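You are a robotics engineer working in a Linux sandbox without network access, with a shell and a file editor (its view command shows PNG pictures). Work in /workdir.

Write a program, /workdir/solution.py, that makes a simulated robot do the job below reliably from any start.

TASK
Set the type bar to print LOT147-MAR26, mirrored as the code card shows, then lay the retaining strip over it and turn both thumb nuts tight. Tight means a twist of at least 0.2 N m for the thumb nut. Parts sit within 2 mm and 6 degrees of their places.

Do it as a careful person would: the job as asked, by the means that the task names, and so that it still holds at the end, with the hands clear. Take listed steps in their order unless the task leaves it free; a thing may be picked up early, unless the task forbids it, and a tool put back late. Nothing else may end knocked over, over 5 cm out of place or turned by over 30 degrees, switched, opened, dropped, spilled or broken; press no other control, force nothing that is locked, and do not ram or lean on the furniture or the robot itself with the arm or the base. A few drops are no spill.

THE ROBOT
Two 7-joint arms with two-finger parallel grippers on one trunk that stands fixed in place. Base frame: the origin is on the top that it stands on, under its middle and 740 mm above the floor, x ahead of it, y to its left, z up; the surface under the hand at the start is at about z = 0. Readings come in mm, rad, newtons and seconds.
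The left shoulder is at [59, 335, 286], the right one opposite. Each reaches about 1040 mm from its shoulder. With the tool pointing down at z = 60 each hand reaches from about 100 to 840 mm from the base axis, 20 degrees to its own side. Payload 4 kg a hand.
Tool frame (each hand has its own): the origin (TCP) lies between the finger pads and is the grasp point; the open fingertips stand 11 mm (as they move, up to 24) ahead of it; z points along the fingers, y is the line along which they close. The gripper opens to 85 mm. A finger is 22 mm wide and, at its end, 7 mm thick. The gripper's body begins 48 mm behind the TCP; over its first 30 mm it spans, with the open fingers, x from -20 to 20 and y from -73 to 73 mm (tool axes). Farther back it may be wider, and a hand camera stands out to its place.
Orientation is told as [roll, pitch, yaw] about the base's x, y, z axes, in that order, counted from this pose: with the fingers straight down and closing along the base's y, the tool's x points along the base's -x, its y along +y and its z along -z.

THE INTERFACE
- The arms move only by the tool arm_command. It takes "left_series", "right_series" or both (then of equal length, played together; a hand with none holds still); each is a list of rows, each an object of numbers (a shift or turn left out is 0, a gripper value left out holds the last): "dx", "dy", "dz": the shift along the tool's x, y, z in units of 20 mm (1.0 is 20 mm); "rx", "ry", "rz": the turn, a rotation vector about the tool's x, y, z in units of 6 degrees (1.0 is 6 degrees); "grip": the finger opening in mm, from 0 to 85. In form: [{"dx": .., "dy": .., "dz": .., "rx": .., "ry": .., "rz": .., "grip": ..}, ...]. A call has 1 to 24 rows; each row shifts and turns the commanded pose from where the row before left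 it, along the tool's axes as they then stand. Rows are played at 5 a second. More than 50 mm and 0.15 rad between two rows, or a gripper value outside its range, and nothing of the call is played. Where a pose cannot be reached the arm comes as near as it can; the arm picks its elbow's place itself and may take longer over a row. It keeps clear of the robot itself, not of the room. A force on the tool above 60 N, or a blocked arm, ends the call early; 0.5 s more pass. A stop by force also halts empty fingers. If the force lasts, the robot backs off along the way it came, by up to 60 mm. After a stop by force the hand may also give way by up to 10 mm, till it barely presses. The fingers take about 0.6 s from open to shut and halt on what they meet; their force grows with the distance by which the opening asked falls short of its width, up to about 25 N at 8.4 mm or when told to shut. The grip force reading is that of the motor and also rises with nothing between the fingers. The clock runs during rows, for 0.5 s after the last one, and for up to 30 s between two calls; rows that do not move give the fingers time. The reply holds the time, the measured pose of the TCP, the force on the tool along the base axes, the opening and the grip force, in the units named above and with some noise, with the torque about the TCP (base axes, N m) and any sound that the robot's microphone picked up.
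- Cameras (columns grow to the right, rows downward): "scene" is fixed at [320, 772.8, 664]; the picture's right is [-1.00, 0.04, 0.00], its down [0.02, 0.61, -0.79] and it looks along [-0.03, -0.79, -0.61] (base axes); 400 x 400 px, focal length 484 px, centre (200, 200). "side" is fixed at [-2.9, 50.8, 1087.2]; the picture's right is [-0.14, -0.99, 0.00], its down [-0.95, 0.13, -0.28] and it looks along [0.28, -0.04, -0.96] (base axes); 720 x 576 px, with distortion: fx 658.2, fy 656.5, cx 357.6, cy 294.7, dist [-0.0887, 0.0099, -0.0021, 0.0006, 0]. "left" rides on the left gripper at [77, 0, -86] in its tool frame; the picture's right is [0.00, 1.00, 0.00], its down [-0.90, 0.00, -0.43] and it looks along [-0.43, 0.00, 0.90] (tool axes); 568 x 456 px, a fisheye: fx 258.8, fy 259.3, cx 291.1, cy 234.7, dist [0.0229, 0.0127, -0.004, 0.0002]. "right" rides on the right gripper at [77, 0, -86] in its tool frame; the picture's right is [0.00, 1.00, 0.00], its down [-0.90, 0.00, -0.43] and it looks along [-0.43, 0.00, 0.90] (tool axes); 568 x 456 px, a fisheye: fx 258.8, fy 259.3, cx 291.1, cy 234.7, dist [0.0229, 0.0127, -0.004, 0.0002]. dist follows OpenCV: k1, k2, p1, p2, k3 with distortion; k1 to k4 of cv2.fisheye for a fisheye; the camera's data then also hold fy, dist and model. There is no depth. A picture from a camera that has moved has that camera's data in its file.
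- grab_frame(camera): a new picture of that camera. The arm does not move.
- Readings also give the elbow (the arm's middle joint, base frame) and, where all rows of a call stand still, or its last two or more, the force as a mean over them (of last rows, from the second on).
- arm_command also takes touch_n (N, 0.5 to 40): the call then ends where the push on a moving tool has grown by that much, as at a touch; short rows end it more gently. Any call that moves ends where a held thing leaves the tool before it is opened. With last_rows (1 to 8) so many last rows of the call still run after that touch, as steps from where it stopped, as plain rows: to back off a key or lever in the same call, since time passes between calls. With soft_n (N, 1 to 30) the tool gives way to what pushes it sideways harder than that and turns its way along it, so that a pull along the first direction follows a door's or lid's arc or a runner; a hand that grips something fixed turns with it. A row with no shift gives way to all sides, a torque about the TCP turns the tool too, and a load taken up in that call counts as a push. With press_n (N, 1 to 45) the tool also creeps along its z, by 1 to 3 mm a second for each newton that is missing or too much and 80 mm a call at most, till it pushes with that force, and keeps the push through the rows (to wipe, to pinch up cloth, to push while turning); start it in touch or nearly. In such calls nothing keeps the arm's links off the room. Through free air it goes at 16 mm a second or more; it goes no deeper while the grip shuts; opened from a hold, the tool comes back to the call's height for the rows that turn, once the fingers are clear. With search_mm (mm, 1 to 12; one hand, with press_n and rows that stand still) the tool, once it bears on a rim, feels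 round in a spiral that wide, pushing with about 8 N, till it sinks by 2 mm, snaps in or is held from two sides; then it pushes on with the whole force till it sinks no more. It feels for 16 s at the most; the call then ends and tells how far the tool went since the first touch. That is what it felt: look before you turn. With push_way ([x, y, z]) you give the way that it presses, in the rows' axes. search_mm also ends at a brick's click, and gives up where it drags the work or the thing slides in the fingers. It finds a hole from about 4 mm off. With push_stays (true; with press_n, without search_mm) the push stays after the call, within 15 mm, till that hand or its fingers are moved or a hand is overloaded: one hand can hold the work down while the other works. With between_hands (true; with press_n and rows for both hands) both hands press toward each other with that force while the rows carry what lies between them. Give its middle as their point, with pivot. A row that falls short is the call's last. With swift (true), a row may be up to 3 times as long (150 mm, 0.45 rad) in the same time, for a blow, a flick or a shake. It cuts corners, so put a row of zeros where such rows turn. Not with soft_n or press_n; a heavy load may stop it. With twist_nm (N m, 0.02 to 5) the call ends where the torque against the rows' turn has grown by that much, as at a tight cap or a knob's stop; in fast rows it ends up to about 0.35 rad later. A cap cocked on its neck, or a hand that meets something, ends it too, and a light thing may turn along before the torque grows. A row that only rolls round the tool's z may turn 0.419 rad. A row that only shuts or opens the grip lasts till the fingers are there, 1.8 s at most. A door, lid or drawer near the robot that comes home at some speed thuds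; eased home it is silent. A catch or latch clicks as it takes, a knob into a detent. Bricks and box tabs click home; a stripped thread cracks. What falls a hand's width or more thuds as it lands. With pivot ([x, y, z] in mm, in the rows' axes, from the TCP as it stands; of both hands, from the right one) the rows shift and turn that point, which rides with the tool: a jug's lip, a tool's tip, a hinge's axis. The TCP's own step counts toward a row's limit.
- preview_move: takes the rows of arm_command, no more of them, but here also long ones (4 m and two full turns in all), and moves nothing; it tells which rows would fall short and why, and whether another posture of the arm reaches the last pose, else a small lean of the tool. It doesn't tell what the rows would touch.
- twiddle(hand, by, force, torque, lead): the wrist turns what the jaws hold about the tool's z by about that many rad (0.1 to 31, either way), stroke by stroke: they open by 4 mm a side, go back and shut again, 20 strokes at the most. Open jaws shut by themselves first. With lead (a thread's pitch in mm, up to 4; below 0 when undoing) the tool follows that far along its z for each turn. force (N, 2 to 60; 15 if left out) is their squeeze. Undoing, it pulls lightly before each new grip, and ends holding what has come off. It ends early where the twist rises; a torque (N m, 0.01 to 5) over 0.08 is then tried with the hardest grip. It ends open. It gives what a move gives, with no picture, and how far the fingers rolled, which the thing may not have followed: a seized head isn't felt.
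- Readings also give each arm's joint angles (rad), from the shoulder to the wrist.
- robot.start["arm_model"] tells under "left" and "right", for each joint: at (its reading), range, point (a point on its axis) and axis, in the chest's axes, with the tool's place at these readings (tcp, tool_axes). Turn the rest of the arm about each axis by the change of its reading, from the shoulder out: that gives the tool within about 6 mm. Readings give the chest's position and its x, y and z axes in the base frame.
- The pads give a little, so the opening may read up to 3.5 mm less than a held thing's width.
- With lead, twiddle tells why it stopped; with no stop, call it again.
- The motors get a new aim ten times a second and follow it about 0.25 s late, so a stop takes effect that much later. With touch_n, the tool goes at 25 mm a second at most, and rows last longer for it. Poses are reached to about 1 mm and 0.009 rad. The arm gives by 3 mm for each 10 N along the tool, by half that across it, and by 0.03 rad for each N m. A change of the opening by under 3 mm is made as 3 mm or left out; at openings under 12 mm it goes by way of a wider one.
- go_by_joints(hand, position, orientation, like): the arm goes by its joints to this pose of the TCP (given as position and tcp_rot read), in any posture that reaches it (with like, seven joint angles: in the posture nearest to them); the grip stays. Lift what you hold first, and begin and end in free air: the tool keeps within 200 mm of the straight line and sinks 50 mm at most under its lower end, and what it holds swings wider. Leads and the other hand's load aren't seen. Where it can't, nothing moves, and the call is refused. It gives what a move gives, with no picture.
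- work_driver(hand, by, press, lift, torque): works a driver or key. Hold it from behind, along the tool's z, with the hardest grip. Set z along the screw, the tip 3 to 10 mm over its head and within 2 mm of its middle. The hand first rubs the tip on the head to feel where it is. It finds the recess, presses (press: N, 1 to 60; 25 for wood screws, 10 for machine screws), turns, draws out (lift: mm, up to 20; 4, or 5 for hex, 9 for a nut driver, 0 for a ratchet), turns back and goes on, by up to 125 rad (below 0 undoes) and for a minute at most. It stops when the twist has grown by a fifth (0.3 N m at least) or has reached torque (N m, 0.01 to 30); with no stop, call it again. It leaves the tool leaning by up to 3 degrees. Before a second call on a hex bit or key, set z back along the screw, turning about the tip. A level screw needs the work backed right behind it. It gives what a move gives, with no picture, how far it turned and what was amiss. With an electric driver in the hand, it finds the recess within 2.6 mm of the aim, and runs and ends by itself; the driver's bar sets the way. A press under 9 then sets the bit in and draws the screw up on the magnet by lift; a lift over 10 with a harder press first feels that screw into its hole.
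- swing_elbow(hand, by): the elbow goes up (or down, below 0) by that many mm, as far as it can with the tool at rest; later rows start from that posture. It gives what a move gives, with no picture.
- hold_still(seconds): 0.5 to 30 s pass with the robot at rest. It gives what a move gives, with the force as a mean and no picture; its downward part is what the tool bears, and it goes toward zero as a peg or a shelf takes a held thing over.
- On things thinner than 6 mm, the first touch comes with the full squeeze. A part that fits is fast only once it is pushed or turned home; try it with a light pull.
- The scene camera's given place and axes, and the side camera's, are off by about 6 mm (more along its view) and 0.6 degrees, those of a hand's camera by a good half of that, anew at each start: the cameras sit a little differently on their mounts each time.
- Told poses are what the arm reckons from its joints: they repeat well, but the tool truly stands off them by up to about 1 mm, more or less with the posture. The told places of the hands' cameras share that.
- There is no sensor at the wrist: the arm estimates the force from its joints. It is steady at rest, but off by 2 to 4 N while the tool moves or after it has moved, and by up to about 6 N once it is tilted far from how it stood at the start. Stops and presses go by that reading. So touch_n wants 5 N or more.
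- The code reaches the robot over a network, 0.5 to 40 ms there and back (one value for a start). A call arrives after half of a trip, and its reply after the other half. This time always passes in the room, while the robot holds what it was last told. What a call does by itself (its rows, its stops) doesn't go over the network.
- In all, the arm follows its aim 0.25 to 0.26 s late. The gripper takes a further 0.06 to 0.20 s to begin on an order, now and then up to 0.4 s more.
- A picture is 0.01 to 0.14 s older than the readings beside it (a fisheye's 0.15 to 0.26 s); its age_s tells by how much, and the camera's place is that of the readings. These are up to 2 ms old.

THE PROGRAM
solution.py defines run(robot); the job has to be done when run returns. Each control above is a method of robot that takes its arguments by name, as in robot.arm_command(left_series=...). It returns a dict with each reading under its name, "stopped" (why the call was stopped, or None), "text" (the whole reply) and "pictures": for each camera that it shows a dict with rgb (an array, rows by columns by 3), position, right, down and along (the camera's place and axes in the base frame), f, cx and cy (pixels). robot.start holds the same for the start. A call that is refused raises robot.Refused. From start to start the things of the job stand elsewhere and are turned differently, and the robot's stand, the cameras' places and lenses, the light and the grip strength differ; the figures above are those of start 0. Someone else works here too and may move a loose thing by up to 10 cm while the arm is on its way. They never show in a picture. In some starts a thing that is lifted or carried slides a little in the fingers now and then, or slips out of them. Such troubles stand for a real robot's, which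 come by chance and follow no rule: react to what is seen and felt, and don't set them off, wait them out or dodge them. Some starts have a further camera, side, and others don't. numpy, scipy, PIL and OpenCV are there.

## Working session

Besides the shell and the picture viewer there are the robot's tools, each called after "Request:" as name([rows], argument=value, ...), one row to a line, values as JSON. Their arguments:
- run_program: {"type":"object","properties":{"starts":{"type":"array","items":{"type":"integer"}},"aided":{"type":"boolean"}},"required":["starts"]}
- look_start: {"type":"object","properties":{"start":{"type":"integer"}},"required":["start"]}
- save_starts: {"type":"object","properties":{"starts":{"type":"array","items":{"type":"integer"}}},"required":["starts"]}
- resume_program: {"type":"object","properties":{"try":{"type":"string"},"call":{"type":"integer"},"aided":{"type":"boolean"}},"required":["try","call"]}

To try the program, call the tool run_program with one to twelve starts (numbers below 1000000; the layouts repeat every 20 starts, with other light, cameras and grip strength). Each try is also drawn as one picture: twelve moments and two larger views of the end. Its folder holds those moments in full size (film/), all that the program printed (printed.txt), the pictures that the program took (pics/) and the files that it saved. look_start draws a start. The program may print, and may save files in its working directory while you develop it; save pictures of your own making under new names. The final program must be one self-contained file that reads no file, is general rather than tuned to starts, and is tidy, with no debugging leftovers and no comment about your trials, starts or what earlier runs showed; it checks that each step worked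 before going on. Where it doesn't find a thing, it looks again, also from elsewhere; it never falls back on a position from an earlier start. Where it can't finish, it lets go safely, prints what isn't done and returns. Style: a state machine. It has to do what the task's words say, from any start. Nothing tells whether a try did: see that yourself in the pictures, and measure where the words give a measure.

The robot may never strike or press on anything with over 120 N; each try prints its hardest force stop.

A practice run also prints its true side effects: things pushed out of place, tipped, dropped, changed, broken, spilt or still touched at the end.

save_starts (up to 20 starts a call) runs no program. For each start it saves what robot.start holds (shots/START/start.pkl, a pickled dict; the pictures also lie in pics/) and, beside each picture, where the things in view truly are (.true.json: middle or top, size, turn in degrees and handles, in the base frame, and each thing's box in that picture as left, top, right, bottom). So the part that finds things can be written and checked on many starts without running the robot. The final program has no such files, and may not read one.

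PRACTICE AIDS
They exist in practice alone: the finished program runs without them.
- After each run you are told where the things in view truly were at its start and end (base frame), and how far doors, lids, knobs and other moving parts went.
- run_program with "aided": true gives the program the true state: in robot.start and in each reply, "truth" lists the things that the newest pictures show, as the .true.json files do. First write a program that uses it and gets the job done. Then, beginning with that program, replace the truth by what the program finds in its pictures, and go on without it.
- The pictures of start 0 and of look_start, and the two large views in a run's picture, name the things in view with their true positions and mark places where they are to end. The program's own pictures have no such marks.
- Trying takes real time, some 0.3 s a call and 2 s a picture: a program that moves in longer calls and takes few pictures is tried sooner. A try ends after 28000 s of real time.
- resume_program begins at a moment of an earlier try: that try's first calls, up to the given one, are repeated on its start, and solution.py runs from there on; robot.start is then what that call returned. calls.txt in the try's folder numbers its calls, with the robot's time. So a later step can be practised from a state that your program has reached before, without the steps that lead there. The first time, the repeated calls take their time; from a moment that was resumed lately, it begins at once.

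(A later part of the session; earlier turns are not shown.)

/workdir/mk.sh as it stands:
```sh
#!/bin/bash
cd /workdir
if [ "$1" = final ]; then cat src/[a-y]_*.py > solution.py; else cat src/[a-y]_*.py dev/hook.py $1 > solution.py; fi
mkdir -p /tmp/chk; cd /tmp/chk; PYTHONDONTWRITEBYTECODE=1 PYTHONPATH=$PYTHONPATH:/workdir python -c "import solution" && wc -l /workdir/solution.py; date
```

Request:
run_program(starts=[211,0,52,307], aided=true)

```text
start 211: the program ran to its end; ended at 1131 s after 324 calls; force stops 0; side effects: none; picture: runs/051_start211/film.png
truly, at the start (base frame, mm): letter l slug middle [418.0, -326.0, 21.0], turned -79.0 degrees; letter o slug middle [361.0, -333.0, 21.0], turned -86.0 degrees; letter t slug middle [290.0, 232.0, 21.0], turned 102.0 degrees; figure one slug middle [355.0, 201.0, 21.0], turned -78.0 degrees; figure four slug middle [373.0, -421.0, 21.0], turned -84.0 degrees; figure seven slug middle [281.0, 275.0, 21.0], turned -83.0 degrees; dash slug middle [329.0, 330.0, 21.0], turned -74.0 degrees; letter m slug middle [347.0, 244.0, 21.0], turned -83.0 degrees; letter a slug middle [272.0, 318.0, 21.0], turned -76.0 degrees; letter r slug middle [412.0, -282.0, 21.0], turned 103.0 degrees; figure two slug middle [355.0, -290.0, 21.0], turned 101.0 degrees; figure six slug middle [338.0, 287.0, 21.0], turned -76.0 degrees; retaining strip middle [445.0, -50.0, 16.0], turned -90.0 degrees; thumb nut middle [342.0, -92.0, 6.0], turned 138.0 degrees; thumb nut middle [365.0, -2.0, 6.0], turned -121.0 degrees; type leaflet middle [620.0, -330.0, 133.0], turned -96.0 degrees
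truly, at the end (base frame, mm): letter l slug middle [418.0, -326.0, 21.0], turned -79.0 degrees; letter o slug middle [361.0, -333.0, 21.0], turned -86.0 degrees; letter t slug middle [290.0, 232.0, 21.0], turned 102.0 degrees; figure one slug middle [355.0, 201.0, 21.0], turned -78.0 degrees; figure four slug middle [373.0, -421.0, 21.0], turned -84.0 degrees; figure seven slug middle [281.0, 275.0, 21.0], turned -83.0 degrees; dash slug middle [329.0, 330.0, 21.0], turned -74.0 degrees; letter m slug middle [347.0, 244.0, 21.0], turned -83.0 degrees; letter a slug middle [272.0, 318.0, 21.0], turned -76.0 degrees; letter r slug middle [412.0, -282.0, 21.0], turned 103.0 degrees; figure two slug middle [355.0, -290.0, 21.0], turned 101.0 degrees; figure six slug middle [338.0, 287.0, 21.0], turned -76.0 degrees; retaining strip middle [265.0, -50.0, 38.0], turned -90.0 degrees; thumb nut middle [265.0, -174.0, 48.0], turned 109.0 degrees; thumb nut middle [265.0, 74.0, 48.0], turned -151.0 degrees; letter f slug middle [367.0, -377.0, 21.0], turned -81.0 degrees
r|[125.0]|(26.0, 22.7)|True|[-0.3, -0.3, -0.4]|245  r|[121.0]|(26.0, 22.5)|True|[0.1, 0.5, -0.1]|294  r|[118.0]|(25.7, 23.3)|True|[-0.3, 0.1, 0.2]|341  r|[115.0]|(25.7, 22.4)|False|[-0.0, 0.3, 0.4]|392  r|[113.0]|(25.7, 22.4)|True|[-0.2, -0.1, 0.5]|441  r|[111.0]|(25.7, 22.6)|True|[-0.2, 0.4, 0.3]|492  r|[110.0]|(25.7, 23.2)|True|[-0.1, -0.1, 0.3]|540  r|[-134.0]|(25.7, 22.5)|True|[0.0, -0.7, -0.4]|722  r|[-139.0]|(25.7, 22.8)|True|[-0.6, 0.1, 0.5]|770  r|[-142.0]|(26.0, 23.0)|False|[0.1, -0.0, -0.1]|821  r|[-144.0]|(26.0, 23.2)|True|[0.2, -0.1, -0.1]|871  r|[-146.0]|(26.0, 23.2)|True|[0.1, 0.1, 0.1]|921  r|[-147.0]|(26.0, 23.0)|False|[0.3, -0.2, 0.4]|973  r|[-149.0]|(26.0, 22.8)|True|[0.2, -0.3, -0.2]|1026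  r|[-150.0]|(26.0, 22.7)|True|[-0.3, 0.3, 0.0]|1076  Done: the type is set and clamped.

start 0: the program ran to its end; ended at 1187 s after 336 calls; force stops 0; side effects: none; picture: runs/051_start0/film.png
truly, at the start (base frame, mm): letter l slug middle [297.0, -284.0, 21.0], turned -86.0 degrees; letter o slug middle [239.0, -285.0, 21.0], turned -93.0 degrees; letter t slug middle [299.0, 251.0, 21.0], turned 84.0 degrees; figure one slug middle [351.0, 200.0, 21.0], turned -96.0 degrees; figure four slug middle [240.0, -373.0, 21.0], turned -91.0 degrees; figure seven slug middle [305.0, 295.0, 21.0], turned -101.0 degrees; dash slug middle [368.0, 331.0, 21.0], turned -92.0 degrees; letter m slug middle [356.0, 244.0, 21.0], turned -101.0 degrees; letter a slug middle [310.0, 339.0, 21.0], turned -94.0 degrees; letter r slug middle [296.0, -240.0, 21.0], turned 96.0 degrees; figure two slug middle [238.0, -241.0, 21.0], turned 94.0 degrees; figure six slug middle [362.0, 288.0, 21.0], turned -94.0 degrees; retaining strip middle [395.0, 0.0, 16.0], turned -90.0 degrees; thumb nut middle [304.0, 24.0, 6.0], turned 51.0 degrees; thumb nut middle [473.0, -123.0, 6.0], turned -83.0 degrees; code card middle [605.0, 205.0, 133.0], turned -80.0 degrees
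truly, at the end (base frame, mm): letter l slug middle [297.0, -284.0, 21.0], turned -86.0 degrees; letter o slug middle [239.0, -285.0, 21.0], turned -93.0 degrees; letter t slug middle [299.0, 251.0, 21.0], turned 84.0 degrees; figure one slug middle [351.0, 200.0, 21.0], turned -96.0 degrees; figure four slug middle [240.0, -373.0, 21.0], turned -91.0 degrees; figure seven slug middle [305.0, 295.0, 21.0], turned -101.0 degrees; dash slug middle [368.0, 331.0, 21.0], turned -92.0 degrees; letter m slug middle [356.0, 244.0, 21.0], turned -101.0 degrees; letter a slug middle [310.0, 339.0, 21.0], turned -94.0 degrees; letter r slug middle [296.0, -240.0, 21.0], turned 96.0 degrees; figure two slug middle [238.0, -241.0, 21.0], turned 94.0 degrees; figure six slug middle [362.0, 288.0, 21.0], turned -94.0 degrees; retaining strip middle [215.0, 0.0, 38.0], turned -90.0 degrees; thumb nut middle [215.0, 124.0, 48.0], turned 18.0 degrees; thumb nut middle [215.0, -124.0, 48.0], turned -141.0 degrees; figure five slug middle [297.0, -328.0, 21.0], turned -93.0 degrees
r|[-127.0]|(25.9, 24.7)|True|[-0.1, -0.3, 0.4]|248  r|[-132.0]|(25.6, 25.0)|True|[-0.1, 0.1, 0.0]|296  r|[-135.0]|(25.6, 25.5)|True|[-0.3, 0.3, -0.2]|346  r|[-137.0]|(25.6, 24.7)|True|[0.0, -0.1, 0.1]|397  r|[-139.0]|(25.6, 25.1)|True|[-0.1, -0.3, 0.2]|445  r|[-140.0]|(25.6, 24.8)|True|[0.6, 0.1, -0.1]|494  r|[37.0]|(25.9, 25.0)|True|[-0.2, 0.2, 0.1]|680  r|[34.0]|(25.9, 25.1)|True|[0.0, 0.1, 0.3]|729  r|[31.0]|(25.9, 24.0)|True|[-0.3, 0.3, -0.1]|778  r|[28.0]|(25.6, 24.6)|False|[-0.1, 0.4, 0.1]|830  r|[26.0]|(25.6, 24.7)|False|[-0.1, -0.0, -0.3]|881  r|[24.0]|(25.6, 25.5)|True|[0.7, -0.1, -0.2]|931  r|[22.0]|(25.6, 24.5)|False|[0.4, -0.6, 0.2]|983  r|[21.0]|(25.6, 24.5)|False|[-0.3, 0.1, 0.4]|1035  r|[20.0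]|(25.6, 24.7)|True|[-0.6, 0.3, -0.3]|1083  r|[19.0]|(25.6, 24.7)|True|[0.1, 0.4, 0.0]|1131  Done: the type is set and clamped.

start 52: the program ran to its end; ended at 1176 s after 337 calls; force stops 0; side effects: none; picture: runs/051_start52/film.png
truly, at the start (base frame, mm): letter l slug middle [431.0, -296.0, 21.0], turned -103.0 degrees; letter o slug middle [375.0, -280.0, 21.0], turned -110.0 degrees; letter t slug middle [371.0, 206.0, 21.0], turned 92.0 degrees; figure one slug middle [429.0, 163.0, 21.0], turned -88.0 degrees; figure four slug middle [352.0, -365.0, 21.0], turned -108.0 degrees; figure seven slug middle [371.0, 250.0, 21.0], turned -93.0 degrees; dash slug middle [428.0, 295.0, 21.0], turned -84.0 degrees; letter m slug middle [429.0, 207.0, 21.0], turned -93.0 degrees; letter a slug middle [370.0, 294.0, 21.0], turned -86.0 degrees; letter r slug middle [443.0, -253.0, 21.0], turned 79.0 degrees; figure two slug middle [387.0, -238.0, 21.0], turned 77.0 degrees; figure six slug middle [429.0, 251.0, 21.0], turned -86.0 degrees; retaining strip middle [445.0, -50.0, 16.0], turned -90.0 degrees; thumb nut middle [264.0, 224.0, 6.0], turned 88.0 degrees; thumb nut middle [317.0, 39.0, 6.0], turned 52.0 degrees; code card middle [613.0, 176.0, 133.0], turned -88.0 degrees
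truly, at the end (base frame, mm): letter l slug middle [431.0, -296.0, 21.0], turned -103.0 degrees; letter o slug middle [375.0, -280.0, 21.0], turned -110.0 degrees; letter t slug middle [371.0, 206.0, 21.0], turned 92.0 degrees; figure one slug middle [429.0, 163.0, 21.0], turned -88.0 degrees; figure four slug middle [352.0, -365.0, 21.0], turned -108.0 degrees; figure seven slug middle [371.0, 250.0, 21.0], turned -93.0 degrees; dash slug middle [428.0, 295.0, 21.0], turned -84.0 degrees; letter m slug middle [429.0, 207.0, 21.0], turned -93.0 degrees; letter a slug middle [370.0, 294.0, 21.0], turned -86.0 degrees; letter r slug middle [443.0, -253.0, 21.0], turned 79.0 degrees; figure two slug middle [387.0, -238.0, 21.0], turned 77.0 degrees; figure six slug middle [429.0, 251.0, 21.0], turned -86.0 degrees; retaining strip middle [265.0, -50.0, 38.0], turned -90.0 degrees; thumb nut middle [265.0, 74.0, 48.0], turned 59.0 degrees; thumb nut middle [265.0, -174.0, 48.0], turned -38.0 degrees; figure five slug middle [419.0, -338.0, 21.0], turned -110.0 degrees
r|[-21.0]|(25.5, 22.3)|False|[0.2, 0.1, 0.2]|246  r|[-25.0]|(25.5, 21.7)|True|[0.2, 0.1, -0.5]|295  r|[-28.0]|(25.9, 22.1)|True|[-0.1, 0.9, -0.1]|342  r|[-30.0]|(25.9, 21.9)|True|[-0.1, 0.1, 0.0]|390  r|[-32.0]|(25.9, 21.5)|False|[-0.5, 0.7, -0.1]|442  r|[-33.0]|(25.9, 21.7)|True|[-0.3, -0.5, -0.3]|491  r|[-35.0]|(25.9, 22.0)|True|[0.2, 0.1, 0.3]|541  r|[-36.0]|(25.9, 21.3)|False|[-0.1, 0.4, 0.1]|592  r|[-37.0]|(25.9, 21.3)|True|[0.0, -0.1, -0.1]|641  r|[76.0]|(25.9, 21.5)|True|[0.2, 0.3, -0.1]|828  r|[71.0]|(25.5, 22.4)|False|[0.9, 0.6, -0.3]|880  r|[68.0]|(25.5, 21.7)|True|[0.1, 0.5, 0.4]|928  r|[65.0]|(25.5, 22.0)|True|[-0.4, 0.7, 0.0]|977  r|[63.0]|(25.5, 22.1)|True|[0.1, 0.1, 0.1]|1026  r|[62.0]|(25.9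, 22.8)|True|[-0.0, 0.5, -0.5]|1074  r|[60.0]|(25.9, 21.8)|True|[-0.3, 0.7, -0.1]|1122  Done: the type is set and clamped.

start 307: the program ran to its end; ended at 1043 s after 319 calls; force stops 0; side effects: none; picture: runs/051_start307/film.png
truly, at the start (base frame, mm): letter l slug middle [286.0, -253.0, 21.0], turned -91.0 degrees; letter o slug middle [228.0, -248.0, 21.0], turned -98.0 degrees; letter t slug middle [303.0, 301.0, 21.0], turned 94.0 degrees; figure one slug middle [363.0, 260.0, 21.0], turned -86.0 degrees; figure four slug middle [222.0, -336.0, 21.0], turned -96.0 degrees; figure seven slug middle [301.0, 345.0, 21.0], turned -91.0 degrees; dash slug middle [356.0, 392.0, 21.0], turned -82.0 degrees; letter m slug middle [361.0, 304.0, 21.0], turned -91.0 degrees; letter a slug middle [298.0, 388.0, 21.0], turned -84.0 degrees; letter r slug middle [290.0, -209.0, 21.0], turned 91.0 degrees; figure two slug middle [232.0, -204.0, 21.0], turned 89.0 degrees; figure six slug middle [358.0, 348.0, 21.0], turned -84.0 degrees; retaining strip middle [395.0, 50.0, 16.0], turned -90.0 degrees; thumb nut middle [458.0, 252.0, 6.0], turned -166.0 degrees; thumb nut middle [287.0, 20.0, 6.0], turned 172.0 degrees; type leaflet middle [599.0, -201.0, 133.0], turned -80.0 degrees
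truly, at the end (base frame, mm): letter l slug middle [286.0, -253.0, 21.0], turned -91.0 degrees; letter o slug middle [228.0, -248.0, 21.0], turned -98.0 degrees; letter t slug middle [303.0, 301.0, 21.0], turned 94.0 degrees; figure one slug middle [363.0, 260.0, 21.0], turned -86.0 degrees; figure four slug middle [222.0, -336.0, 21.0], turned -96.0 degrees; figure seven slug middle [301.0, 345.0, 21.0], turned -91.0 degrees; dash slug middle [356.0, 392.0, 21.0], turned -82.0 degrees; letter m slug middle [361.0, 304.0, 21.0], turned -91.0 degrees; letter a slug middle [298.0, 388.0, 21.0], turned -84.0 degrees; letter r slug middle [290.0, -209.0, 21.0], turned 91.0 degrees; figure two slug middle [232.0, -204.0, 21.0], turned 89.0 degrees; figure six slug middle [358.0, 348.0, 21.0], turned -84.0 degrees; retaining strip middle [215.0, 50.0, 38.0], turned -90.0 degrees; thumb nut middle [215.0, 174.0, 48.0], turned 156.0 degrees; thumb nut middle [215.0, -74.0, 48.0], turned 100.0 degrees; type tray middle [331.0, 324.0, 5.0], turned -87.0 degrees
r|[120.0]|(26.0, 31.4)|False|[0.7, 0.1, 0.0]|254  r|[114.0]|(25.5, 32.0)|True|[-0.2, -0.2, 0.3]|299  r|[111.0]|(25.5, 31.8)|True|[-0.1, -0.6, 0.0]|344  r|[108.0]|(25.5, 32.0)|True|[0.1, -0.4, -0.1]|390  r|[106.0]|(26.0, 32.0)|True|[0.5, -0.5, 0.6]|435  r|[103.0]|(26.0, 31.5)|True|[0.3, 0.5, 0.3]|481  r|[102.0]|(26.0, 31.6)|True|[0.4, 0.1, 0.5]|527  r|[173.0]|(26.0, 31.8)|True|[-0.1, 0.1, -0.3]|743  r|[171.0]|(26.0, 31.9)|True|[0.2, -0.9, -0.5]|790  r|[167.0]|(26.0, 32.1)|True|[-0.0, -0.3, -0.5]|841  r|[163.0]|(25.5, 32.4)|True|[-0.5, 0.2, -0.3]|889  r|[160.0]|(25.5, 31.8)|True|[0.1, 0.3, -0.2]|938  r|[158.0]|(25.5, 31.8)|True|[-0.2, -0.0, 0.7]|987  Done: the type is set and clamped.
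```

```bash
cd /workdir && ./mk.sh final && cp solution.py final_v2.py && diff final_v1.py final_v2.py
```

```text
1970 /workdir/solution.py
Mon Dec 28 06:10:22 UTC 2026
1571c1571
< TIGHT_TORQUE, TIGHT_PROOFS = 0.2, 6
---
> TIGHT_TORQUE, TIGHT_PROOFS, STROKES_A_ROUND, MOST_ROUNDS = 0.2, 6, 7, 20
1893c1893,1894
<         """Goes on with slow strokes till the nut has resisted with the full twist again and again."""
---
>         """Goes on in rounds of slow strokes till the wrist has felt the full twist again and again.
>         The fingers slip on the seated nut, but each slow stroke still takes it a little further."""
1895c1896
<         for _ in range(30):
---
>         for _ in range(MOST_ROUNDS):
1897,1898c1898,1899
<             self.stroke(start, 4.5)
<             self.stroke(start, 4.5)
---
>             for _ in range(STROKES_A_ROUND):
>                 self.stroke(start, 4.5)
```

Request:
run_program(starts=[320,321,322,323,324,325,326,327,328,329])

```text
start 320: the program ran to its end; ended at 1364 s after 509 calls; force stops 0; side effects: none; picture: runs/052_start320/film.png
truly, at the start (base frame, mm): letter l slug middle [297.0, -284.0, 21.0], turned -86.0 degrees; letter o slug middle [239.0, -285.0, 21.0], turned -93.0 degrees; letter t slug middle [299.0, 251.0, 21.0], turned 84.0 degrees; figure one slug middle [351.0, 200.0, 21.0], turned -96.0 degrees; figure four slug middle [240.0, -373.0, 21.0], turned -91.0 degrees; figure seven slug middle [305.0, 295.0, 21.0], turned -101.0 degrees; dash slug middle [368.0, 331.0, 21.0], turned -92.0 degrees; letter m slug middle [356.0, 244.0, 21.0], turned -101.0 degrees; letter a slug middle [310.0, 339.0, 21.0], turned -94.0 degrees; letter r slug middle [296.0, -240.0, 21.0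], turned 96.0 degrees; figure two slug middle [238.0, -241.0, 21.0], turned 94.0 degrees; figure six slug middle [362.0, 288.0, 21.0], turned -94.0 degrees; retaining strip middle [395.0, 0.0, 16.0], turned -90.0 degrees; thumb nut middle [304.0, 24.0, 6.0], turned 51.0 degrees; thumb nut middle [473.0, -123.0, 6.0], turned -83.0 degrees; code card middle [605.0, 205.0, 133.0], turned -80.0 degrees
truly, at the end (base frame, mm): letter l slug middle [215.0, -94.0, 39.0], turned -90.0 degrees; letter o slug middle [215.0, -77.0, 39.0], turned -90.0 degrees; letter t slug middle [215.0, -60.0, 39.0], turned -90.0 degrees; figure one slug middle [215.0, -43.0, 39.0], turned -90.0 degrees; figure four slug middle [215.0, -26.0, 39.0], turned -90.0 degrees; figure seven slug middle [215.0, -8.0, 39.0], turned -90.0 degrees; dash slug middle [215.0, 8.0, 39.0], turned -90.0 degrees; letter m slug middle [215.0, 26.0, 39.0], turned -90.0 degrees; letter a slug middle [215.0, 43.0, 39.0], turned -90.0 degrees; letter r slug middle [215.0, 59.0, 39.0], turned -90.0 degrees; figure two slug middle [215.0, 76.0, 39.0], turned -90.0 degrees; figure six slug middle [215.0, 94.0, 39.0], turned -90.0 degrees; retaining strip middle [215.0, 0.0, 38.0], turned -90.0 degrees; thumb nut middle [215.0, 124.0, 48.0], turned 18.0 degrees; thumb nut middle [215.0, -124.0, 48.0], turned -24.0 degrees; figure five slug middle [297.0, -328.0, 21.0], turned -93.0 degrees
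Done: the type is set and clamped.

start 321: the program ran to its end; ended at 1450 s after 589 calls; force stops 0; side effects: none; picture: runs/052_start321/film.png
truly, at the start (base frame, mm): letter l slug middle [305.0, -383.0, 21.0], turned -54.0 degrees; letter o slug middle [256.0, -415.0, 21.0], turned -61.0 degrees; letter t slug middle [316.0, 184.0, 21.0], turned 75.0 degrees; figure one slug middle [359.0, 126.0, 21.0], turned -105.0 degrees; figure four slug middle [305.0, -489.0, 21.0], turned -59.0 degrees; figure seven slug middle [328.0, 227.0, 21.0], turned -110.0 degrees; dash slug middle [396.0, 253.0, 21.0], turned -101.0 degrees; letter m slug middle [371.0, 168.0, 21.0], turned -110.0 degrees; letter a slug middle [340.0, 269.0, 21.0], turned -103.0 degrees; letter r slug middle [281.0, -347.0, 21.0], turned 128.0 degrees; figure two slug middle [232.0, -378.0, 21.0], turned 126.0 degrees; figure six slug middle [384.0, 210.0, 21.0], turned -103.0 degrees; retaining strip middle [445.0, -100.0, 16.0], turned -90.0 degrees; thumb nut middle [484.0, -277.0, 6.0], turned 149.0 degrees; thumb nut middle [378.0, -79.0, 6.0], turned -16.0 degrees; code card middle [616.0, 98.0, 133.0], turned -90.0 degrees
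truly, at the end (base frame, mm): letter l slug middle [265.0, -194.0, 39.0], turned -90.0 degrees; letter o slug middle [265.0, -177.0, 39.0], turned -90.0 degrees; letter t slug middle [265.0, -160.0, 39.0], turned -90.0 degrees; figure one slug middle [265.0, -143.0, 39.0], turned -90.0 degrees; figure four slug middle [265.0, -126.0, 39.0], turned -91.0 degrees; figure seven slug middle [265.0, -109.0, 39.0], turned -91.0 degrees; dash slug middle [265.0, -92.0, 39.0], turned -90.0 degrees; letter m slug middle [265.0, -75.0, 39.0], turned -90.0 degrees; letter a slug middle [265.0, -58.0, 39.0], turned -89.0 degrees; letter r slug middle [265.0, -40.0, 39.0], turned -90.0 degrees; figure two slug middle [265.0, -23.0, 39.0], turned -90.0 degrees; figure six slug middle [265.0, -7.0, 39.0], turned -90.0 degrees; retaining strip middle [265.0, -100.0, 38.0], turned -90.0 degrees; thumb nut middle [265.0, -224.0, 48.0], turned 109.0 degrees; thumb nut middle [265.0, 24.0, 48.0], turned -89.0 degrees; figure five slug middle [329.0, -420.0, 21.0], turned -61.0 degrees
the slug 7 has shifted in the fingers
the slug M has shifted in the fingers
Done: the type is set and clamped.

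start 322: the program ran to its end; ended at 1379 s after 503 calls; force stops 0; side effects: none; picture: runs/052_start322/film.png
truly, at the start (base frame, mm): letter l slug middle [432.0, -302.0, 21.0], turned -91.0 degrees; letter o slug middle [374.0, -298.0, 21.0], turned -98.0 degrees; letter t slug middle [332.0, 203.0, 21.0], turned 89.0 degrees; figure one slug middle [388.0, 157.0, 21.0], turned -91.0 degrees; figure four slug middle [368.0, -386.0, 21.0], turned -96.0 degrees; figure seven slug middle [334.0, 247.0, 21.0], turned -96.0 degrees; dash slug middle [394.0, 289.0, 21.0], turned -87.0 degrees; letter m slug middle [390.0, 201.0, 21.0], turned -96.0 degrees; letter a slug middle [336.0, 291.0, 21.0], turned -89.0 degrees; letter r slug middle [434.0, -258.0, 21.0], turned 91.0 degrees; figure two slug middle [377.0, -254.0, 21.0], turned 89.0 degrees; figure six slug middle [392.0, 245.0, 21.0], turned -89.0 degrees; retaining strip middle [445.0, -50.0, 16.0], turned -90.0 degrees; thumb nut middle [185.0, -247.0, 6.0], turned -26.0 degrees; thumb nut middle [250.0, -268.0, 6.0], turned 138.0 degrees; type leaflet middle [618.0, -304.0, 133.0], turned -98.0 degrees
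truly, at the end (base frame, mm): letter l slug middle [265.0, -144.0, 39.0], turned -89.0 degrees; letter o slug middle [265.0, -127.0, 39.0], turned -89.0 degrees; letter t slug middle [265.0, -109.0, 39.0], turned -90.0 degrees; figure one slug middle [265.0, -93.0, 39.0], turned -90.0 degrees; figure four slug middle [265.0, -75.0, 39.0], turned -90.0 degrees; figure seven slug middle [265.0, -58.0, 39.0], turned -91.0 degrees; dash slug middle [265.0, -42.0, 39.0], turned -90.0 degrees; letter m slug middle [265.0, -24.0, 39.0], turned -89.0 degrees; letter a slug middle [265.0, -8.0, 39.0], turned -90.0 degrees; letter r slug middle [265.0, 9.0, 39.0], turned -90.0 degrees; figure two slug middle [265.0, 27.0, 39.0], turned -90.0 degrees; figure six slug middle [265.0, 43.0, 39.0], turned -89.0 degrees; retaining strip middle [265.0, -51.0, 38.0], turned -90.0 degrees; thumb nut middle [265.0, 74.0, 48.0], turned -64.0 degrees; thumb nut middle [265.0, -174.0, 48.0], turned 102.0 degrees; figure five slug middle [429.0, -345.0, 21.0], turned -98.0 degrees
Done: the type is set and clamped.

start 323: the program ran to its end; ended at 1301 s after 499 calls; force stops 0; side effects: none; picture: runs/052_start323/film.png
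truly, at the start (base frame, mm): letter l slug middle [287.0, -282.0, 21.0], turned -69.0 degrees; letter o slug middle [232.0, -300.0, 21.0], turned -76.0 degrees; letter t slug middle [345.0, 187.0, 21.0], turned 115.0 degrees; figure one slug middle [416.0, 171.0, 21.0], turned -65.0 degrees; figure four slug middle [259.0, -384.0, 21.0], turned -74.0 degrees; figure seven slug middle [327.0, 228.0, 21.0], turned -70.0 degrees; dash slug middle [363.0, 291.0, 21.0], turned -61.0 degrees; letter m slug middle [398.0, 211.0, 21.0], turned -70.0 degrees; letter a slug middle [310.0, 268.0, 21.0], turned -63.0 degrees; letter r slug middle [273.0, -240.0, 21.0], turned 113.0 degrees; figure two slug middle [218.0, -258.0, 21.0], turned 111.0 degrees; figure six slug middle [381.0, 251.0, 21.0], turned -63.0 degrees; retaining strip middle [395.0, -50.0, 16.0], turned -90.0 degrees; thumb nut middle [150.0, 48.0, 6.0], turned 151.0 degrees; thumb nut middle [293.0, -76.0, 6.0], turned -159.0 degrees; type leaflet middle [560.0, -271.0, 133.0], turned -92.0 degrees
truly, at the end (base frame, mm): letter l slug middle [215.0, -144.0, 39.0], turned -91.0 degrees; letter o slug middle [215.0, -126.0, 39.0], turned -90.0 degrees; letter t slug middle [215.0, -110.0, 39.0], turned -90.0 degrees; figure one slug middle [215.0, -93.0, 39.0], turned -90.0 degrees; figure four slug middle [215.0, -75.0, 39.0], turned -90.0 degrees; figure seven slug middle [215.0, -59.0, 39.0], turned -90.0 degrees; dash slug middle [215.0, -42.0, 39.0], turned -90.0 degrees; letter m slug middle [215.0, -25.0, 39.0], turned -90.0 degrees; letter a slug middle [215.0, -7.0, 39.0], turned -90.0 degrees; letter r slug middle [215.0, 9.0, 39.0], turned -90.0 degrees; figure two slug middle [215.0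, 26.0, 39.0], turned -90.0 degrees; figure six slug middle [215.0, 44.0, 39.0], turned -90.0 degrees; retaining strip middle [215.0, -50.0, 38.0], turned -90.0 degrees; thumb nut middle [215.0, 74.0, 48.0], turned 43.0 degrees; thumb nut middle [215.0, -174.0, 48.0], turned 155.0 degrees; figure five slug middle [301.0, -323.0, 21.0], turned -76.0 degrees
Done: the type is set and clamped.

start 324: the program ran to its end; ended at 1396 s after 717 calls; force stops 0; side effects: none; picture: runs/052_start324/film.png
truly, at the start (base frame, mm): letter l slug middle [422.0, -317.0, 21.0], turned -79.0 degrees; letter o slug middle [365.0, -325.0, 21.0], turned -86.0 degrees; letter t slug middle [358.0, 199.0, 21.0], turned 77.0 degrees; figure one slug middle [404.0, 142.0, 21.0], turned -103.0 degrees; figure four slug middle [376.0, -412.0, 21.0], turned -84.0 degrees; figure seven slug middle [369.0, 242.0, 21.0], turned -108.0 degrees; dash slug middle [436.0, 270.0, 21.0], turned -99.0 degrees; letter m slug middle [415.0, 185.0, 21.0], turned -108.0 degrees; letter a slug middle [380.0, 285.0, 21.0], turned -101.0 degrees; letter r slug middle [416.0, -274.0, 21.0], turned 103.0 degrees; figure two slug middle [359.0, -281.0, 21.0], turned 101.0 degrees; figure six slug middle [425.0, 228.0, 21.0], turned -101.0 degrees; retaining strip middle [445.0, -50.0, 16.0], turned -90.0 degrees; thumb nut middle [221.0, 210.0, 6.0], turned -92.0 degrees; thumb nut middle [152.0, -187.0, 6.0], turned -67.0 degrees; type leaflet middle [632.0, -290.0, 133.0], turned -98.0 degrees
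truly, at the end (base frame, mm): letter l slug middle [265.0, -143.0, 39.0], turned -90.0 degrees; letter o slug middle [265.0, -126.0, 39.0], turned -90.0 degrees; letter t slug middle [265.0, -109.0, 39.0], turned -90.0 degrees; figure one slug middle [265.0, -93.0, 39.0], turned -90.0 degrees; figure four slug middle [265.0, -76.0, 39.0], turned -90.0 degrees; figure seven slug middle [265.0, -58.0, 39.0], turned -90.0 degrees; dash slug middle [265.0, -42.0, 39.0], turned -90.0 degrees; letter m slug middle [265.0, -25.0, 39.0], turned -90.0 degrees; letter a slug middle [265.0, -8.0, 39.0], turned -90.0 degrees; letter r slug middle [265.0, 9.0, 39.0], turned -90.0 degrees; figure two slug middle [265.0, 26.0, 39.0], turned -90.0 degrees; figure six slug middle [265.0, 44.0, 39.0], turned -90.0 degrees; retaining strip middle [266.0, -50.0, 38.0], turned -90.0 degrees; thumb nut middle [221.0, 210.0, 6.0], turned -92.0 degrees; thumb nut middle [152.0, -187.0, 6.0], turned -67.0 degrees; letter f slug middle [370.0, -369.0, 21.0], turned -81.0 degrees
the slug 7 has shifted in the fingers
the slug - has shifted in the fingers
the right thumb nut is not in sight
the right thumb nut is not in sight
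the right thumb nut is not in sight
the right thumb nut is not in sight
the right thumb nut is not in sight
the right thumb nut is not in sight
the right thumb nut is not in sight
the right thumb nut is not in sight
the right thumb nut is not in sight
the right thumb nut is not in sight
the right thumb nut is not in sight
the right thumb nut is not in sight
the right thumb nut is not in sight
the right thumb nut is not in sight
the right thumb nut is not in sight
the right thumb nut is not in sight
the right thumb nut is not in sight
the right thumb nut is not in sight
the right thumb nut is not in sight
the right thumb nut is not in sight
the right thumb nut is not in sight
the right thumb nut is not in sight
the right thumb nut is not in sight
Not done: the right thumb nut is not in place, the left thumb nut is not in place

start 325: the program ran to its end; ended at 1498 s after 550 calls; force stops 0; side effects: none; picture: runs/052_start325/film.png
truly, at the start (base frame, mm): letter l slug middle [301.0, -376.0, 21.0], turned -112.0 degrees; letter o slug middle [248.0, -352.0, 21.0], turned -119.0 degrees; letter t slug middle [242.0, 161.0, 21.0], turned 95.0 degrees; figure one slug middle [304.0, 121.0, 21.0], turned -85.0 degrees; figure four slug middle [211.0, -432.0, 21.0], turned -117.0 degrees; figure seven slug middle [239.0, 205.0, 21.0], turned -90.0 degrees; dash slug middle [293.0, 253.0, 21.0], turned -81.0 degrees; letter m slug middle [300.0, 165.0, 21.0], turned -90.0 degrees; letter a slug middle [236.0, 248.0, 21.0], turned -83.0 degrees; letter r slug middle [319.0, -336.0, 21.0], turned 70.0 degrees; figure two slug middle [267.0, -312.0, 21.0], turned 68.0 degrees; figure six slug middle [297.0, 209.0, 21.0], turned -83.0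 degrees; retaining strip middle [395.0, -100.0, 16.0], turned -90.0 degrees; thumb nut middle [312.0, -178.0, 6.0], turned -180.0 degrees; thumb nut middle [425.0, 81.0, 6.0], turned 90.0 degrees; code card middle [612.0, 122.0, 133.0], turned -93.0 degrees
truly, at the end (base frame, mm): letter l slug middle [215.0, -194.0, 39.0], turned -90.0 degrees; letter o slug middle [215.0, -176.0, 39.0], turned -90.0 degrees; letter t slug middle [215.0, -159.0, 39.0], turned -90.0 degrees; figure one slug middle [215.0, -143.0, 39.0], turned -90.0 degrees; figure four slug middle [215.0, -126.0, 39.0], turned -89.0 degrees; figure seven slug middle [215.0, -108.0, 39.0], turned -89.0 degrees; dash slug middle [215.0, -92.0, 39.0], turned -90.0 degrees; letter m slug middle [215.0, -75.0, 39.0], turned -90.0 degrees; letter a slug middle [215.0, -57.0, 39.0], turned -90.0 degrees; letter r slug middle [215.0, -41.0, 39.0], turned -90.0 degrees; figure two slug middle [215.0, -24.0, 39.0], turned -90.0 degrees; figure six slug middle [215.0, -6.0, 39.0], turned -90.0 degrees; retaining strip middle [215.0, -101.0, 38.0], turned -90.0 degrees; thumb nut middle [215.0, -224.0, 48.0], turned 144.0 degrees; thumb nut middle [215.0, 24.0, 48.0], turned 53.0 degrees; figure five slug middle [282.0, -416.0, 21.0], turned -119.0 degrees
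Done: the type is set and clamped.

start 326: the program ran to its end; ended at 1516 s after 531 calls; force stops 0; side effects: none; picture: runs/052_start326/film.png
truly, at the start (base frame, mm): letter l slug middle [337.0, -244.0, 21.0], turned -88.0 degrees; letter o slug middle [279.0, -243.0, 21.0], turned -95.0 degrees; letter t slug middle [407.0, 256.0, 21.0], turned 84.0 degrees; figure one slug middle [459.0, 205.0, 21.0], turned -96.0 degrees; figure four slug middle [277.0, -331.0, 21.0], turned -93.0 degrees; figure seven slug middle [413.0, 300.0, 21.0], turned -101.0 degrees; dash slug middle [476.0, 336.0, 21.0], turned -92.0 degrees; letter m slug middle [465.0, 248.0, 21.0], turned -101.0 degrees; letter a slug middle [419.0, 343.0, 21.0], turned -94.0 degrees; letter r slug middle [338.0, -200.0, 21.0], turned 94.0 degrees; figure two slug middle [280.0, -199.0, 21.0], turned 92.0 degrees; figure six slug middle [471.0, 292.0, 21.0], turned -94.0 degrees; retaining strip middle [445.0, 0.0, 16.0], turned -90.0 degrees; thumb nut middle [310.0, 248.0, 6.0], turned -137.0 degrees; thumb nut middle [346.0, 94.0, 6.0], turned -152.0 degrees; figure three slug middle [402.0, 212.0, 21.0], turned -99.0 degrees
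truly, at the end (base frame, mm): letter l slug middle [265.0, -93.0, 39.0], turned -90.0 degrees; letter o slug middle [265.0, -76.0, 39.0], turned -91.0 degrees; letter t slug middle [265.0, -60.0, 39.0], turned -90.0 degrees; figure one slug middle [265.0, -43.0, 39.0], turned -90.0 degrees; figure four slug middle [265.0, -25.0, 39.0], turned -90.0 degrees; figure seven slug middle [265.0, -8.0, 39.0], turned -90.0 degrees; dash slug middle [265.0, 8.0, 39.0], turned -90.0 degrees; letter m slug middle [265.0, 26.0, 39.0], turned -90.0 degrees; letter a slug middle [265.0, 43.0, 39.0], turned -89.0 degrees; letter r slug middle [265.0, 60.0, 39.0], turned -90.0 degrees; figure two slug middle [265.0, 77.0, 39.0], turned -90.0 degrees; figure six slug middle [265.0, 94.0, 39.0], turned -90.0 degrees; retaining strip middle [266.0, 0.0, 38.0], turned -90.0 degrees; thumb nut middle [265.0, 124.0, 48.0], turned -174.0 degrees; thumb nut middle [265.0, -124.0, 48.0], turned 177.0 degrees; figure five slug middle [336.0, -288.0, 21.0], turned -95.0 degrees
Done: the type is set and clamped.

start 327: the program ran to its end; ended at 1391 s after 524 calls; force stops 0; side effects: none; picture: runs/052_start327/film.png
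truly, at the start (base frame, mm): letter l slug middle [286.0, -253.0, 21.0], turned -91.0 degrees; letter o slug middle [229.0, -248.0, 21.0], turned -98.0 degrees; letter t slug middle [303.0, 301.0, 21.0], turned 94.0 degrees; figure one slug middle [363.0, 260.0, 21.0], turned -86.0 degrees; figure four slug middle [222.0, -336.0, 21.0], turned -96.0 degrees; figure seven slug middle [300.0, 345.0, 21.0], turned -91.0 degrees; dash slug middle [356.0, 392.0, 21.0], turned -82.0 degrees; letter m slug middle [361.0, 304.0, 21.0], turned -91.0 degrees; letter a slug middle [298.0, 389.0, 21.0], turned -84.0 degrees; letter r slug middle [290.0, -209.0, 21.0], turned 91.0 degrees; figure two slug middle [232.0, -204.0, 21.0], turned 89.0 degrees; figure six slug middle [358.0, 348.0, 21.0], turned -84.0 degrees; retaining strip middle [395.0, 50.0, 16.0], turned -90.0 degrees; thumb nut middle [458.0, 252.0, 6.0], turned -166.0 degrees; thumb nut middle [287.0, 20.0, 6.0], turned 172.0 degrees; type leaflet middle [599.0, -201.0, 133.0], turned -80.0 degrees
truly, at the end (base frame, mm): letter l slug middle [215.0, -44.0, 39.0], turned -89.0 degrees; letter o slug middle [215.0, -26.0, 39.0], turned -91.0 degrees; letter t slug middle [215.0, -10.0, 39.0], turned -90.0 degrees; figure one slug middle [215.0, 7.0, 39.0], turned -90.0 degrees; figure four slug middle [215.0, 25.0, 39.0], turned -90.0 degrees; figure seven slug middle [215.0, 42.0, 39.0], turned -91.0 degrees; dash slug middle [215.0, 58.0, 39.0], turned -90.0 degrees; letter m slug middle [215.0, 76.0, 39.0], turned -90.0 degrees; letter a slug middle [215.0, 93.0, 39.0], turned -90.0 degrees; letter r slug middle [215.0, 110.0, 39.0], turned -90.0 degrees; figure two slug middle [215.0, 127.0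, 39.0], turned -90.0 degrees; figure six slug middle [215.0, 143.0, 39.0], turned -91.0 degrees; retaining strip middle [215.0, 50.0, 38.0], turned -90.0 degrees; thumb nut middle [215.0, 174.0, 48.0], turned 133.0 degrees; thumb nut middle [215.0, -74.0, 48.0], turned 94.0 degrees; type tray middle [331.0, 324.0, 5.0], turned -87.0 degrees
Done: the type is set and clamped.

start 328: the program ran to its end; ended at 1361 s after 522 calls; force stops 0; side effects: none; picture: runs/052_start328/film.png
truly, at the start (base frame, mm): letter l slug middle [413.0, -370.0, 21.0], turned -84.0 degrees; letter o slug middle [355.0, -373.0, 21.0], turned -91.0 degrees; letter t slug middle [297.0, 140.0, 21.0], turned 79.0 degrees; figure one slug middle [345.0, 85.0, 21.0], turned -101.0 degrees; figure four slug middle [360.0, -461.0, 21.0], turned -89.0 degrees; figure seven slug middle [307.0, 183.0, 21.0], turned -106.0 degrees; dash slug middle [373.0, 214.0, 21.0], turned -97.0 degrees; letter m slug middle [354.0, 128.0, 21.0], turned -106.0 degrees; letter a slug middle [316.0, 226.0, 21.0], turned -99.0 degrees; letter r slug middle [411.0, -326.0, 21.0], turned 98.0 degrees; figure two slug middle [353.0, -329.0, 21.0], turned 96.0 degrees; figure six slug middle [363.0, 171.0, 21.0], turned -99.0 degrees; retaining strip middle [445.0, -100.0, 16.0], turned -90.0 degrees; thumb nut middle [377.0, -14.0, 6.0], turned -122.0 degrees; thumb nut middle [225.0, -339.0, 6.0], turned 21.0 degrees; type leaflet middle [599.0, -373.0, 133.0], turned -87.0 degrees
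truly, at the end (base frame, mm): letter l slug middle [265.0, -194.0, 39.0], turned -90.0 degrees; letter o slug middle [265.0, -176.0, 39.0], turned -90.0 degrees; letter t slug middle [265.0, -160.0, 39.0], turned -90.0 degrees; figure one slug middle [265.0, -143.0, 39.0], turned -91.0 degrees; figure four slug middle [265.0, -126.0, 39.0], turned -90.0 degrees; figure seven slug middle [265.0, -109.0, 39.0], turned -89.0 degrees; dash slug middle [265.0, -92.0, 39.0], turned -90.0 degrees; letter m slug middle [265.0, -75.0, 39.0], turned -90.0 degrees; letter a slug middle [265.0, -58.0, 39.0], turned -90.0 degrees; letter r slug middle [265.0, -40.0, 39.0], turned -90.0 degrees; figure two slug middle [265.0, -24.0, 39.0], turned -90.0 degrees; figure six slug middle [265.0, -7.0, 39.0], turned -90.0 degrees; retaining strip middle [265.0, -100.0, 38.0], turned -90.0 degrees; thumb nut middle [265.0, 24.0, 48.0], turned 164.0 degrees; thumb nut middle [265.0, -224.0, 48.0], turned -21.0 degrees; letter f slug middle [357.0, -417.0, 21.0], turned -86.0 degrees
the slug 4 has shifted in the fingers
the slug 7 has shifted in the fingers
Done: the type is set and clamped.

start 329: the program ran to its end; ended at 1576 s after 546 calls; force stops 0; side effects: none; picture: runs/052_start329/film.png
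truly, at the start (base frame, mm): letter l slug middle [381.0, -331.0, 21.0], turned -68.0 degrees; letter o slug middle [327.0, -350.0, 21.0], turned -75.0 degrees; letter t slug middle [382.0, 206.0, 21.0], turned 87.0 degrees; figure one slug middle [437.0, 158.0, 21.0], turned -93.0 degrees; figure four slug middle [356.0, -433.0, 21.0], turned -73.0 degrees; figure seven slug middle [385.0, 250.0, 21.0], turned -98.0 degrees; dash slug middle [445.0, 290.0, 21.0], turned -89.0 degrees; letter m slug middle [440.0, 202.0, 21.0], turned -98.0 degrees; letter a slug middle [388.0, 294.0, 21.0], turned -91.0 degrees; letter r slug middle [367.0, -289.0, 21.0], turned 114.0 degrees; figure two slug middle [312.0, -308.0, 21.0], turned 112.0 degrees; figure six slug middle [443.0, 246.0, 21.0], turned -91.0 degrees; retaining strip middle [445.0, -50.0, 16.0], turned -90.0 degrees; thumb nut middle [516.0, 62.0, 6.0], turned -136.0 degrees; thumb nut middle [521.0, -102.0, 6.0], turned -131.0 degrees; figure three slug middle [379.0, 162.0, 21.0], turned -96.0 degrees
truly, at the end (base frame, mm): letter l slug middle [265.0, -144.0, 39.0], turned -90.0 degrees; letter o slug middle [265.0, -126.0, 39.0], turned -90.0 degrees; letter t slug middle [265.0, -110.0, 39.0], turned -90.0 degrees; figure one slug middle [265.0, -93.0, 39.0], turned -90.0 degrees; figure four slug middle [265.0, -75.0, 39.0], turned -90.0 degrees; figure seven slug middle [265.0, -59.0, 39.0], turned -91.0 degrees; dash slug middle [265.0, -41.0, 39.0], turned -90.0 degrees; letter m slug middle [265.0, -24.0, 39.0], turned -91.0 degrees; letter a slug middle [265.0, -8.0, 39.0], turned -90.0 degrees; letter r slug middle [265.0, 10.0, 39.0], turned -90.0 degrees; figure two slug middle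 [265.0, 27.0, 39.0], turned -90.0 degrees; figure six slug middle [265.0, 44.0, 39.0], turned -91.0 degrees; retaining strip middle [265.0, -50.0, 38.0], turned -90.0 degrees; thumb nut middle [265.0, 74.0, 48.0], turned 159.0 degrees; thumb nut middle [265.0, -174.0, 48.0], turned 170.0 degrees; letter f slug middle [341.0, -391.0, 21.0], turned -70.0 degrees
Done: the type is set and clamped.
```

```bash
cd /workdir && ls runs/052_start324/pics | grep png | head -20; ls runs/052_start324/pics | grep -c png; grep -n "def brass_colour" -B45 -A40 solution.py | sed -n 1,130p
```

```text
000_left.png
000_right.png
000_scene.png
000_side.png
006_right.png
009_right.png
013_left.png
015_left.png
018_left.png
020_left.png
022_left.png
025_left.png
029_right.png
032_right.png
034_right.png
037_right.png
041_left.png
045_right.png
048_right.png
050_right.png
248
530-        if all(apart(point, other) > 20 for _, other in nuts):
531-            nuts.append((score, point))
532-    return nuts
533-
534-
535-def find_bore(view, top, reach=2.0):
536-    """The middle of a nut's bore near a point of its top, and how much darker it is than the brass."""
537-    shifts, patch = grid(reach, reach, 0.2).reshape(-1, 3), grid(6, 6, 0.5).reshape(-1, 3)
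538-    radius = np.linalg.norm(patch, axis=1)
539-    light = view.at(view.light, top + shifts[:, None] + patch)
540-    bore, brass = (light[:, ring].mean(axis=1) for ring in (radius <= NUT_BORE / 2, (radius > 3.4) & (radius < 5.5)))
541-    best = np.argmax(brass - bore)
542-    return top + shifts[best], 1 - bore[best] / (brass[best] + 1)
543-
544-
545-def unevenness(view, top):
546-    """How much the light varies from the bore outward over a nut: little on its flat top, much round its collar."""
547-    radii, bearings = np.arange(5.0, 10.1, 0.5), np.radians(np.arange(0, 360, 15))
548-    spokes = radii[:, None, None] * np.stack([np.cos(bearings), np.sin(bearings), 0 * bearings], axis=-1)
549-    light = view.at(view.log_light, top + spokes)
550-    return np.median(np.std(light - np.vander(radii, 2) @ np.polyfit(radii, light, 1), axis=0))
551-
552-
553-def silhouette(view, solids, middle, half):
554-    """How much of each cell of a level 1 mm grid round a point is hidden by convex solids."""
555-    fine = np.zeros((8 * half + 4, 8 * half + 4), np.uint8)
556-    for solid in solids:
557-        corners = 4 * ((view.at_height(solid, middle[2]) - middle)[:, 1::-1] + half) + 1.5
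558-        cv2.fillConvexPoly(fine, cv2.convexHull(np.round(corners).astype(np.int32)), 255)
559-    return cv2.resize(fine, None, fx=0.25, fy=0.25, interpolation=cv2.INTER_AREA) / np.float32(255)
560-
561-
562-def slug_colour(known, steel, view, points):
563-    """From -1 to 1: how much each cell of such a grid looks like a slug, which is bluer than wood and warmer than steel.
564-    It is 0 where known solids account for the cell, and in shadows before the steel solids, which are warm too."""
565-    half, tone, light = len(points) // 2, view.at(view.tone, points), view.at(view.light, points)
566-    hidden, on_steel = (cv2.dilate(silhouette(view, solids, points[half, half], half), disc(1)) for solids in (known, steel))
567-    weight, warmth = view.sees(points) * (1 - hidden), (1.15 - tone) / 0.1
568-    on_steel = on_steel * weight > 0.5
569-    if on_steel.sum() > 500:
570-        lit = on_steel & (light > 0.75 * np.percentile(light[on_steel], 75))
571-        warmth = np.where(on_steel, np.minimum((0.93 * np.median(tone[lit]) - tone) / 0.04, lit), warmth)
572-    return np.float32(np.clip(np.minimum((tone - 0.4) / 0.2, warmth), -1, 1) * weight)
573-
574-
575:def brass_colour(view, points):
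576-    """From -1 to 1: how much each cell of a level grid looks like brass. That is yellower than the wood round it,
577-    or else glares, which counts for half. A glare that is almost white tells nothing."""
578-    def over_ground(values):
579-        values = values - np.median(values[is_wood])
580-        return values - (cv2.medianBlur(np.clip(120 * values * is_wood + 128.5, 0, 255).astype(np.uint8), 61) - 128.0) / 120
581-
582-    tone, (red, green, blue) = view.at(view.tone, points), np.moveaxis(view.at(view.colour, points), -1, 0)
583-    is_wood = tone <= max(0.5, tone.min())
584-    yellow, orange = over_ground(green - blue), over_ground(red - green)
585-    hue = cv2.morphologyEx(np.minimum(yellow, yellow - 1.5 * orange) * (view.at(view.light, points) > 25), cv2.MORPH_CLOSE, disc(1))
586-    glare = (over_ground(green) > 0.3) & (yellow + orange > -0.25)
587-    least = np.select([glare, (view.at(view.red, points) > 232) & (tone < 0.9)], [0.5, 0.0], -1.0)
588-    return np.float32(np.clip(hue / 0.1 - 1, least, 1) * view.sees(points))
589-
590-
591-def is_brass(views, top):
592-    """Whether a ring round this point has the colour of brass in one of the views."""
593-    offsets = grid(45, 45, 1.5)
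594-    ring = np.abs(np.linalg.norm(offsets, axis=-1) - 7.5) < 3.5
595-    return any(brass_colour(view, top + offsets)[ring].mean() > -0.15 for view in views if view.sees(top))
596-
597-
598-def fit_silhouette(views, colour, shapes, middle, turns, reach):
599-    """Tries shapes, each a list of convex solids, at these turns and within reach of a point, on the patches that
600-    colour(view, grid) marks. Gives the best one's match, 1 where it covers a patch exactly, its index and its place."""
601-    half, trials = 40, []
602-    patches = [colour(view, grid(half + reach, half + reach, 1.0) + middle) for view in views]
603-    for (index, solids), turn in itertools.product(enumerate(shapes), turns):
604-        shadows = [silhouette(view, Place(middle, turn).point(solids), middle, half) for view in views]
605-        score = sum(cv2.matchTemplate(image, shadow, cv2.TM_CCORR)
606-                    - cv2.matchTemplate(np.maximum(image, 0), cv2.dilate(shadow, disc(3)) - shadow, cv2.TM_CCORR)
607-                    for image, shadow in zip(patches, shadows))
608-        i, j = np.unravel_index(np.argmax(score), score.shape)
609-        trials.append((score[i, j], score[i, j] / np.sum(shadows), index, Place(middle + [i - reach, j - reach, 0], turn)))
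610-    return max(trials, key=lambda trial: trial[0])[1:]
611-
612-
613-def find_strip(views, near):
614-    """The place of the blue strip in a region of points at about its height."""
615-    tone, seen = mosaic(views, near, "tone")
```

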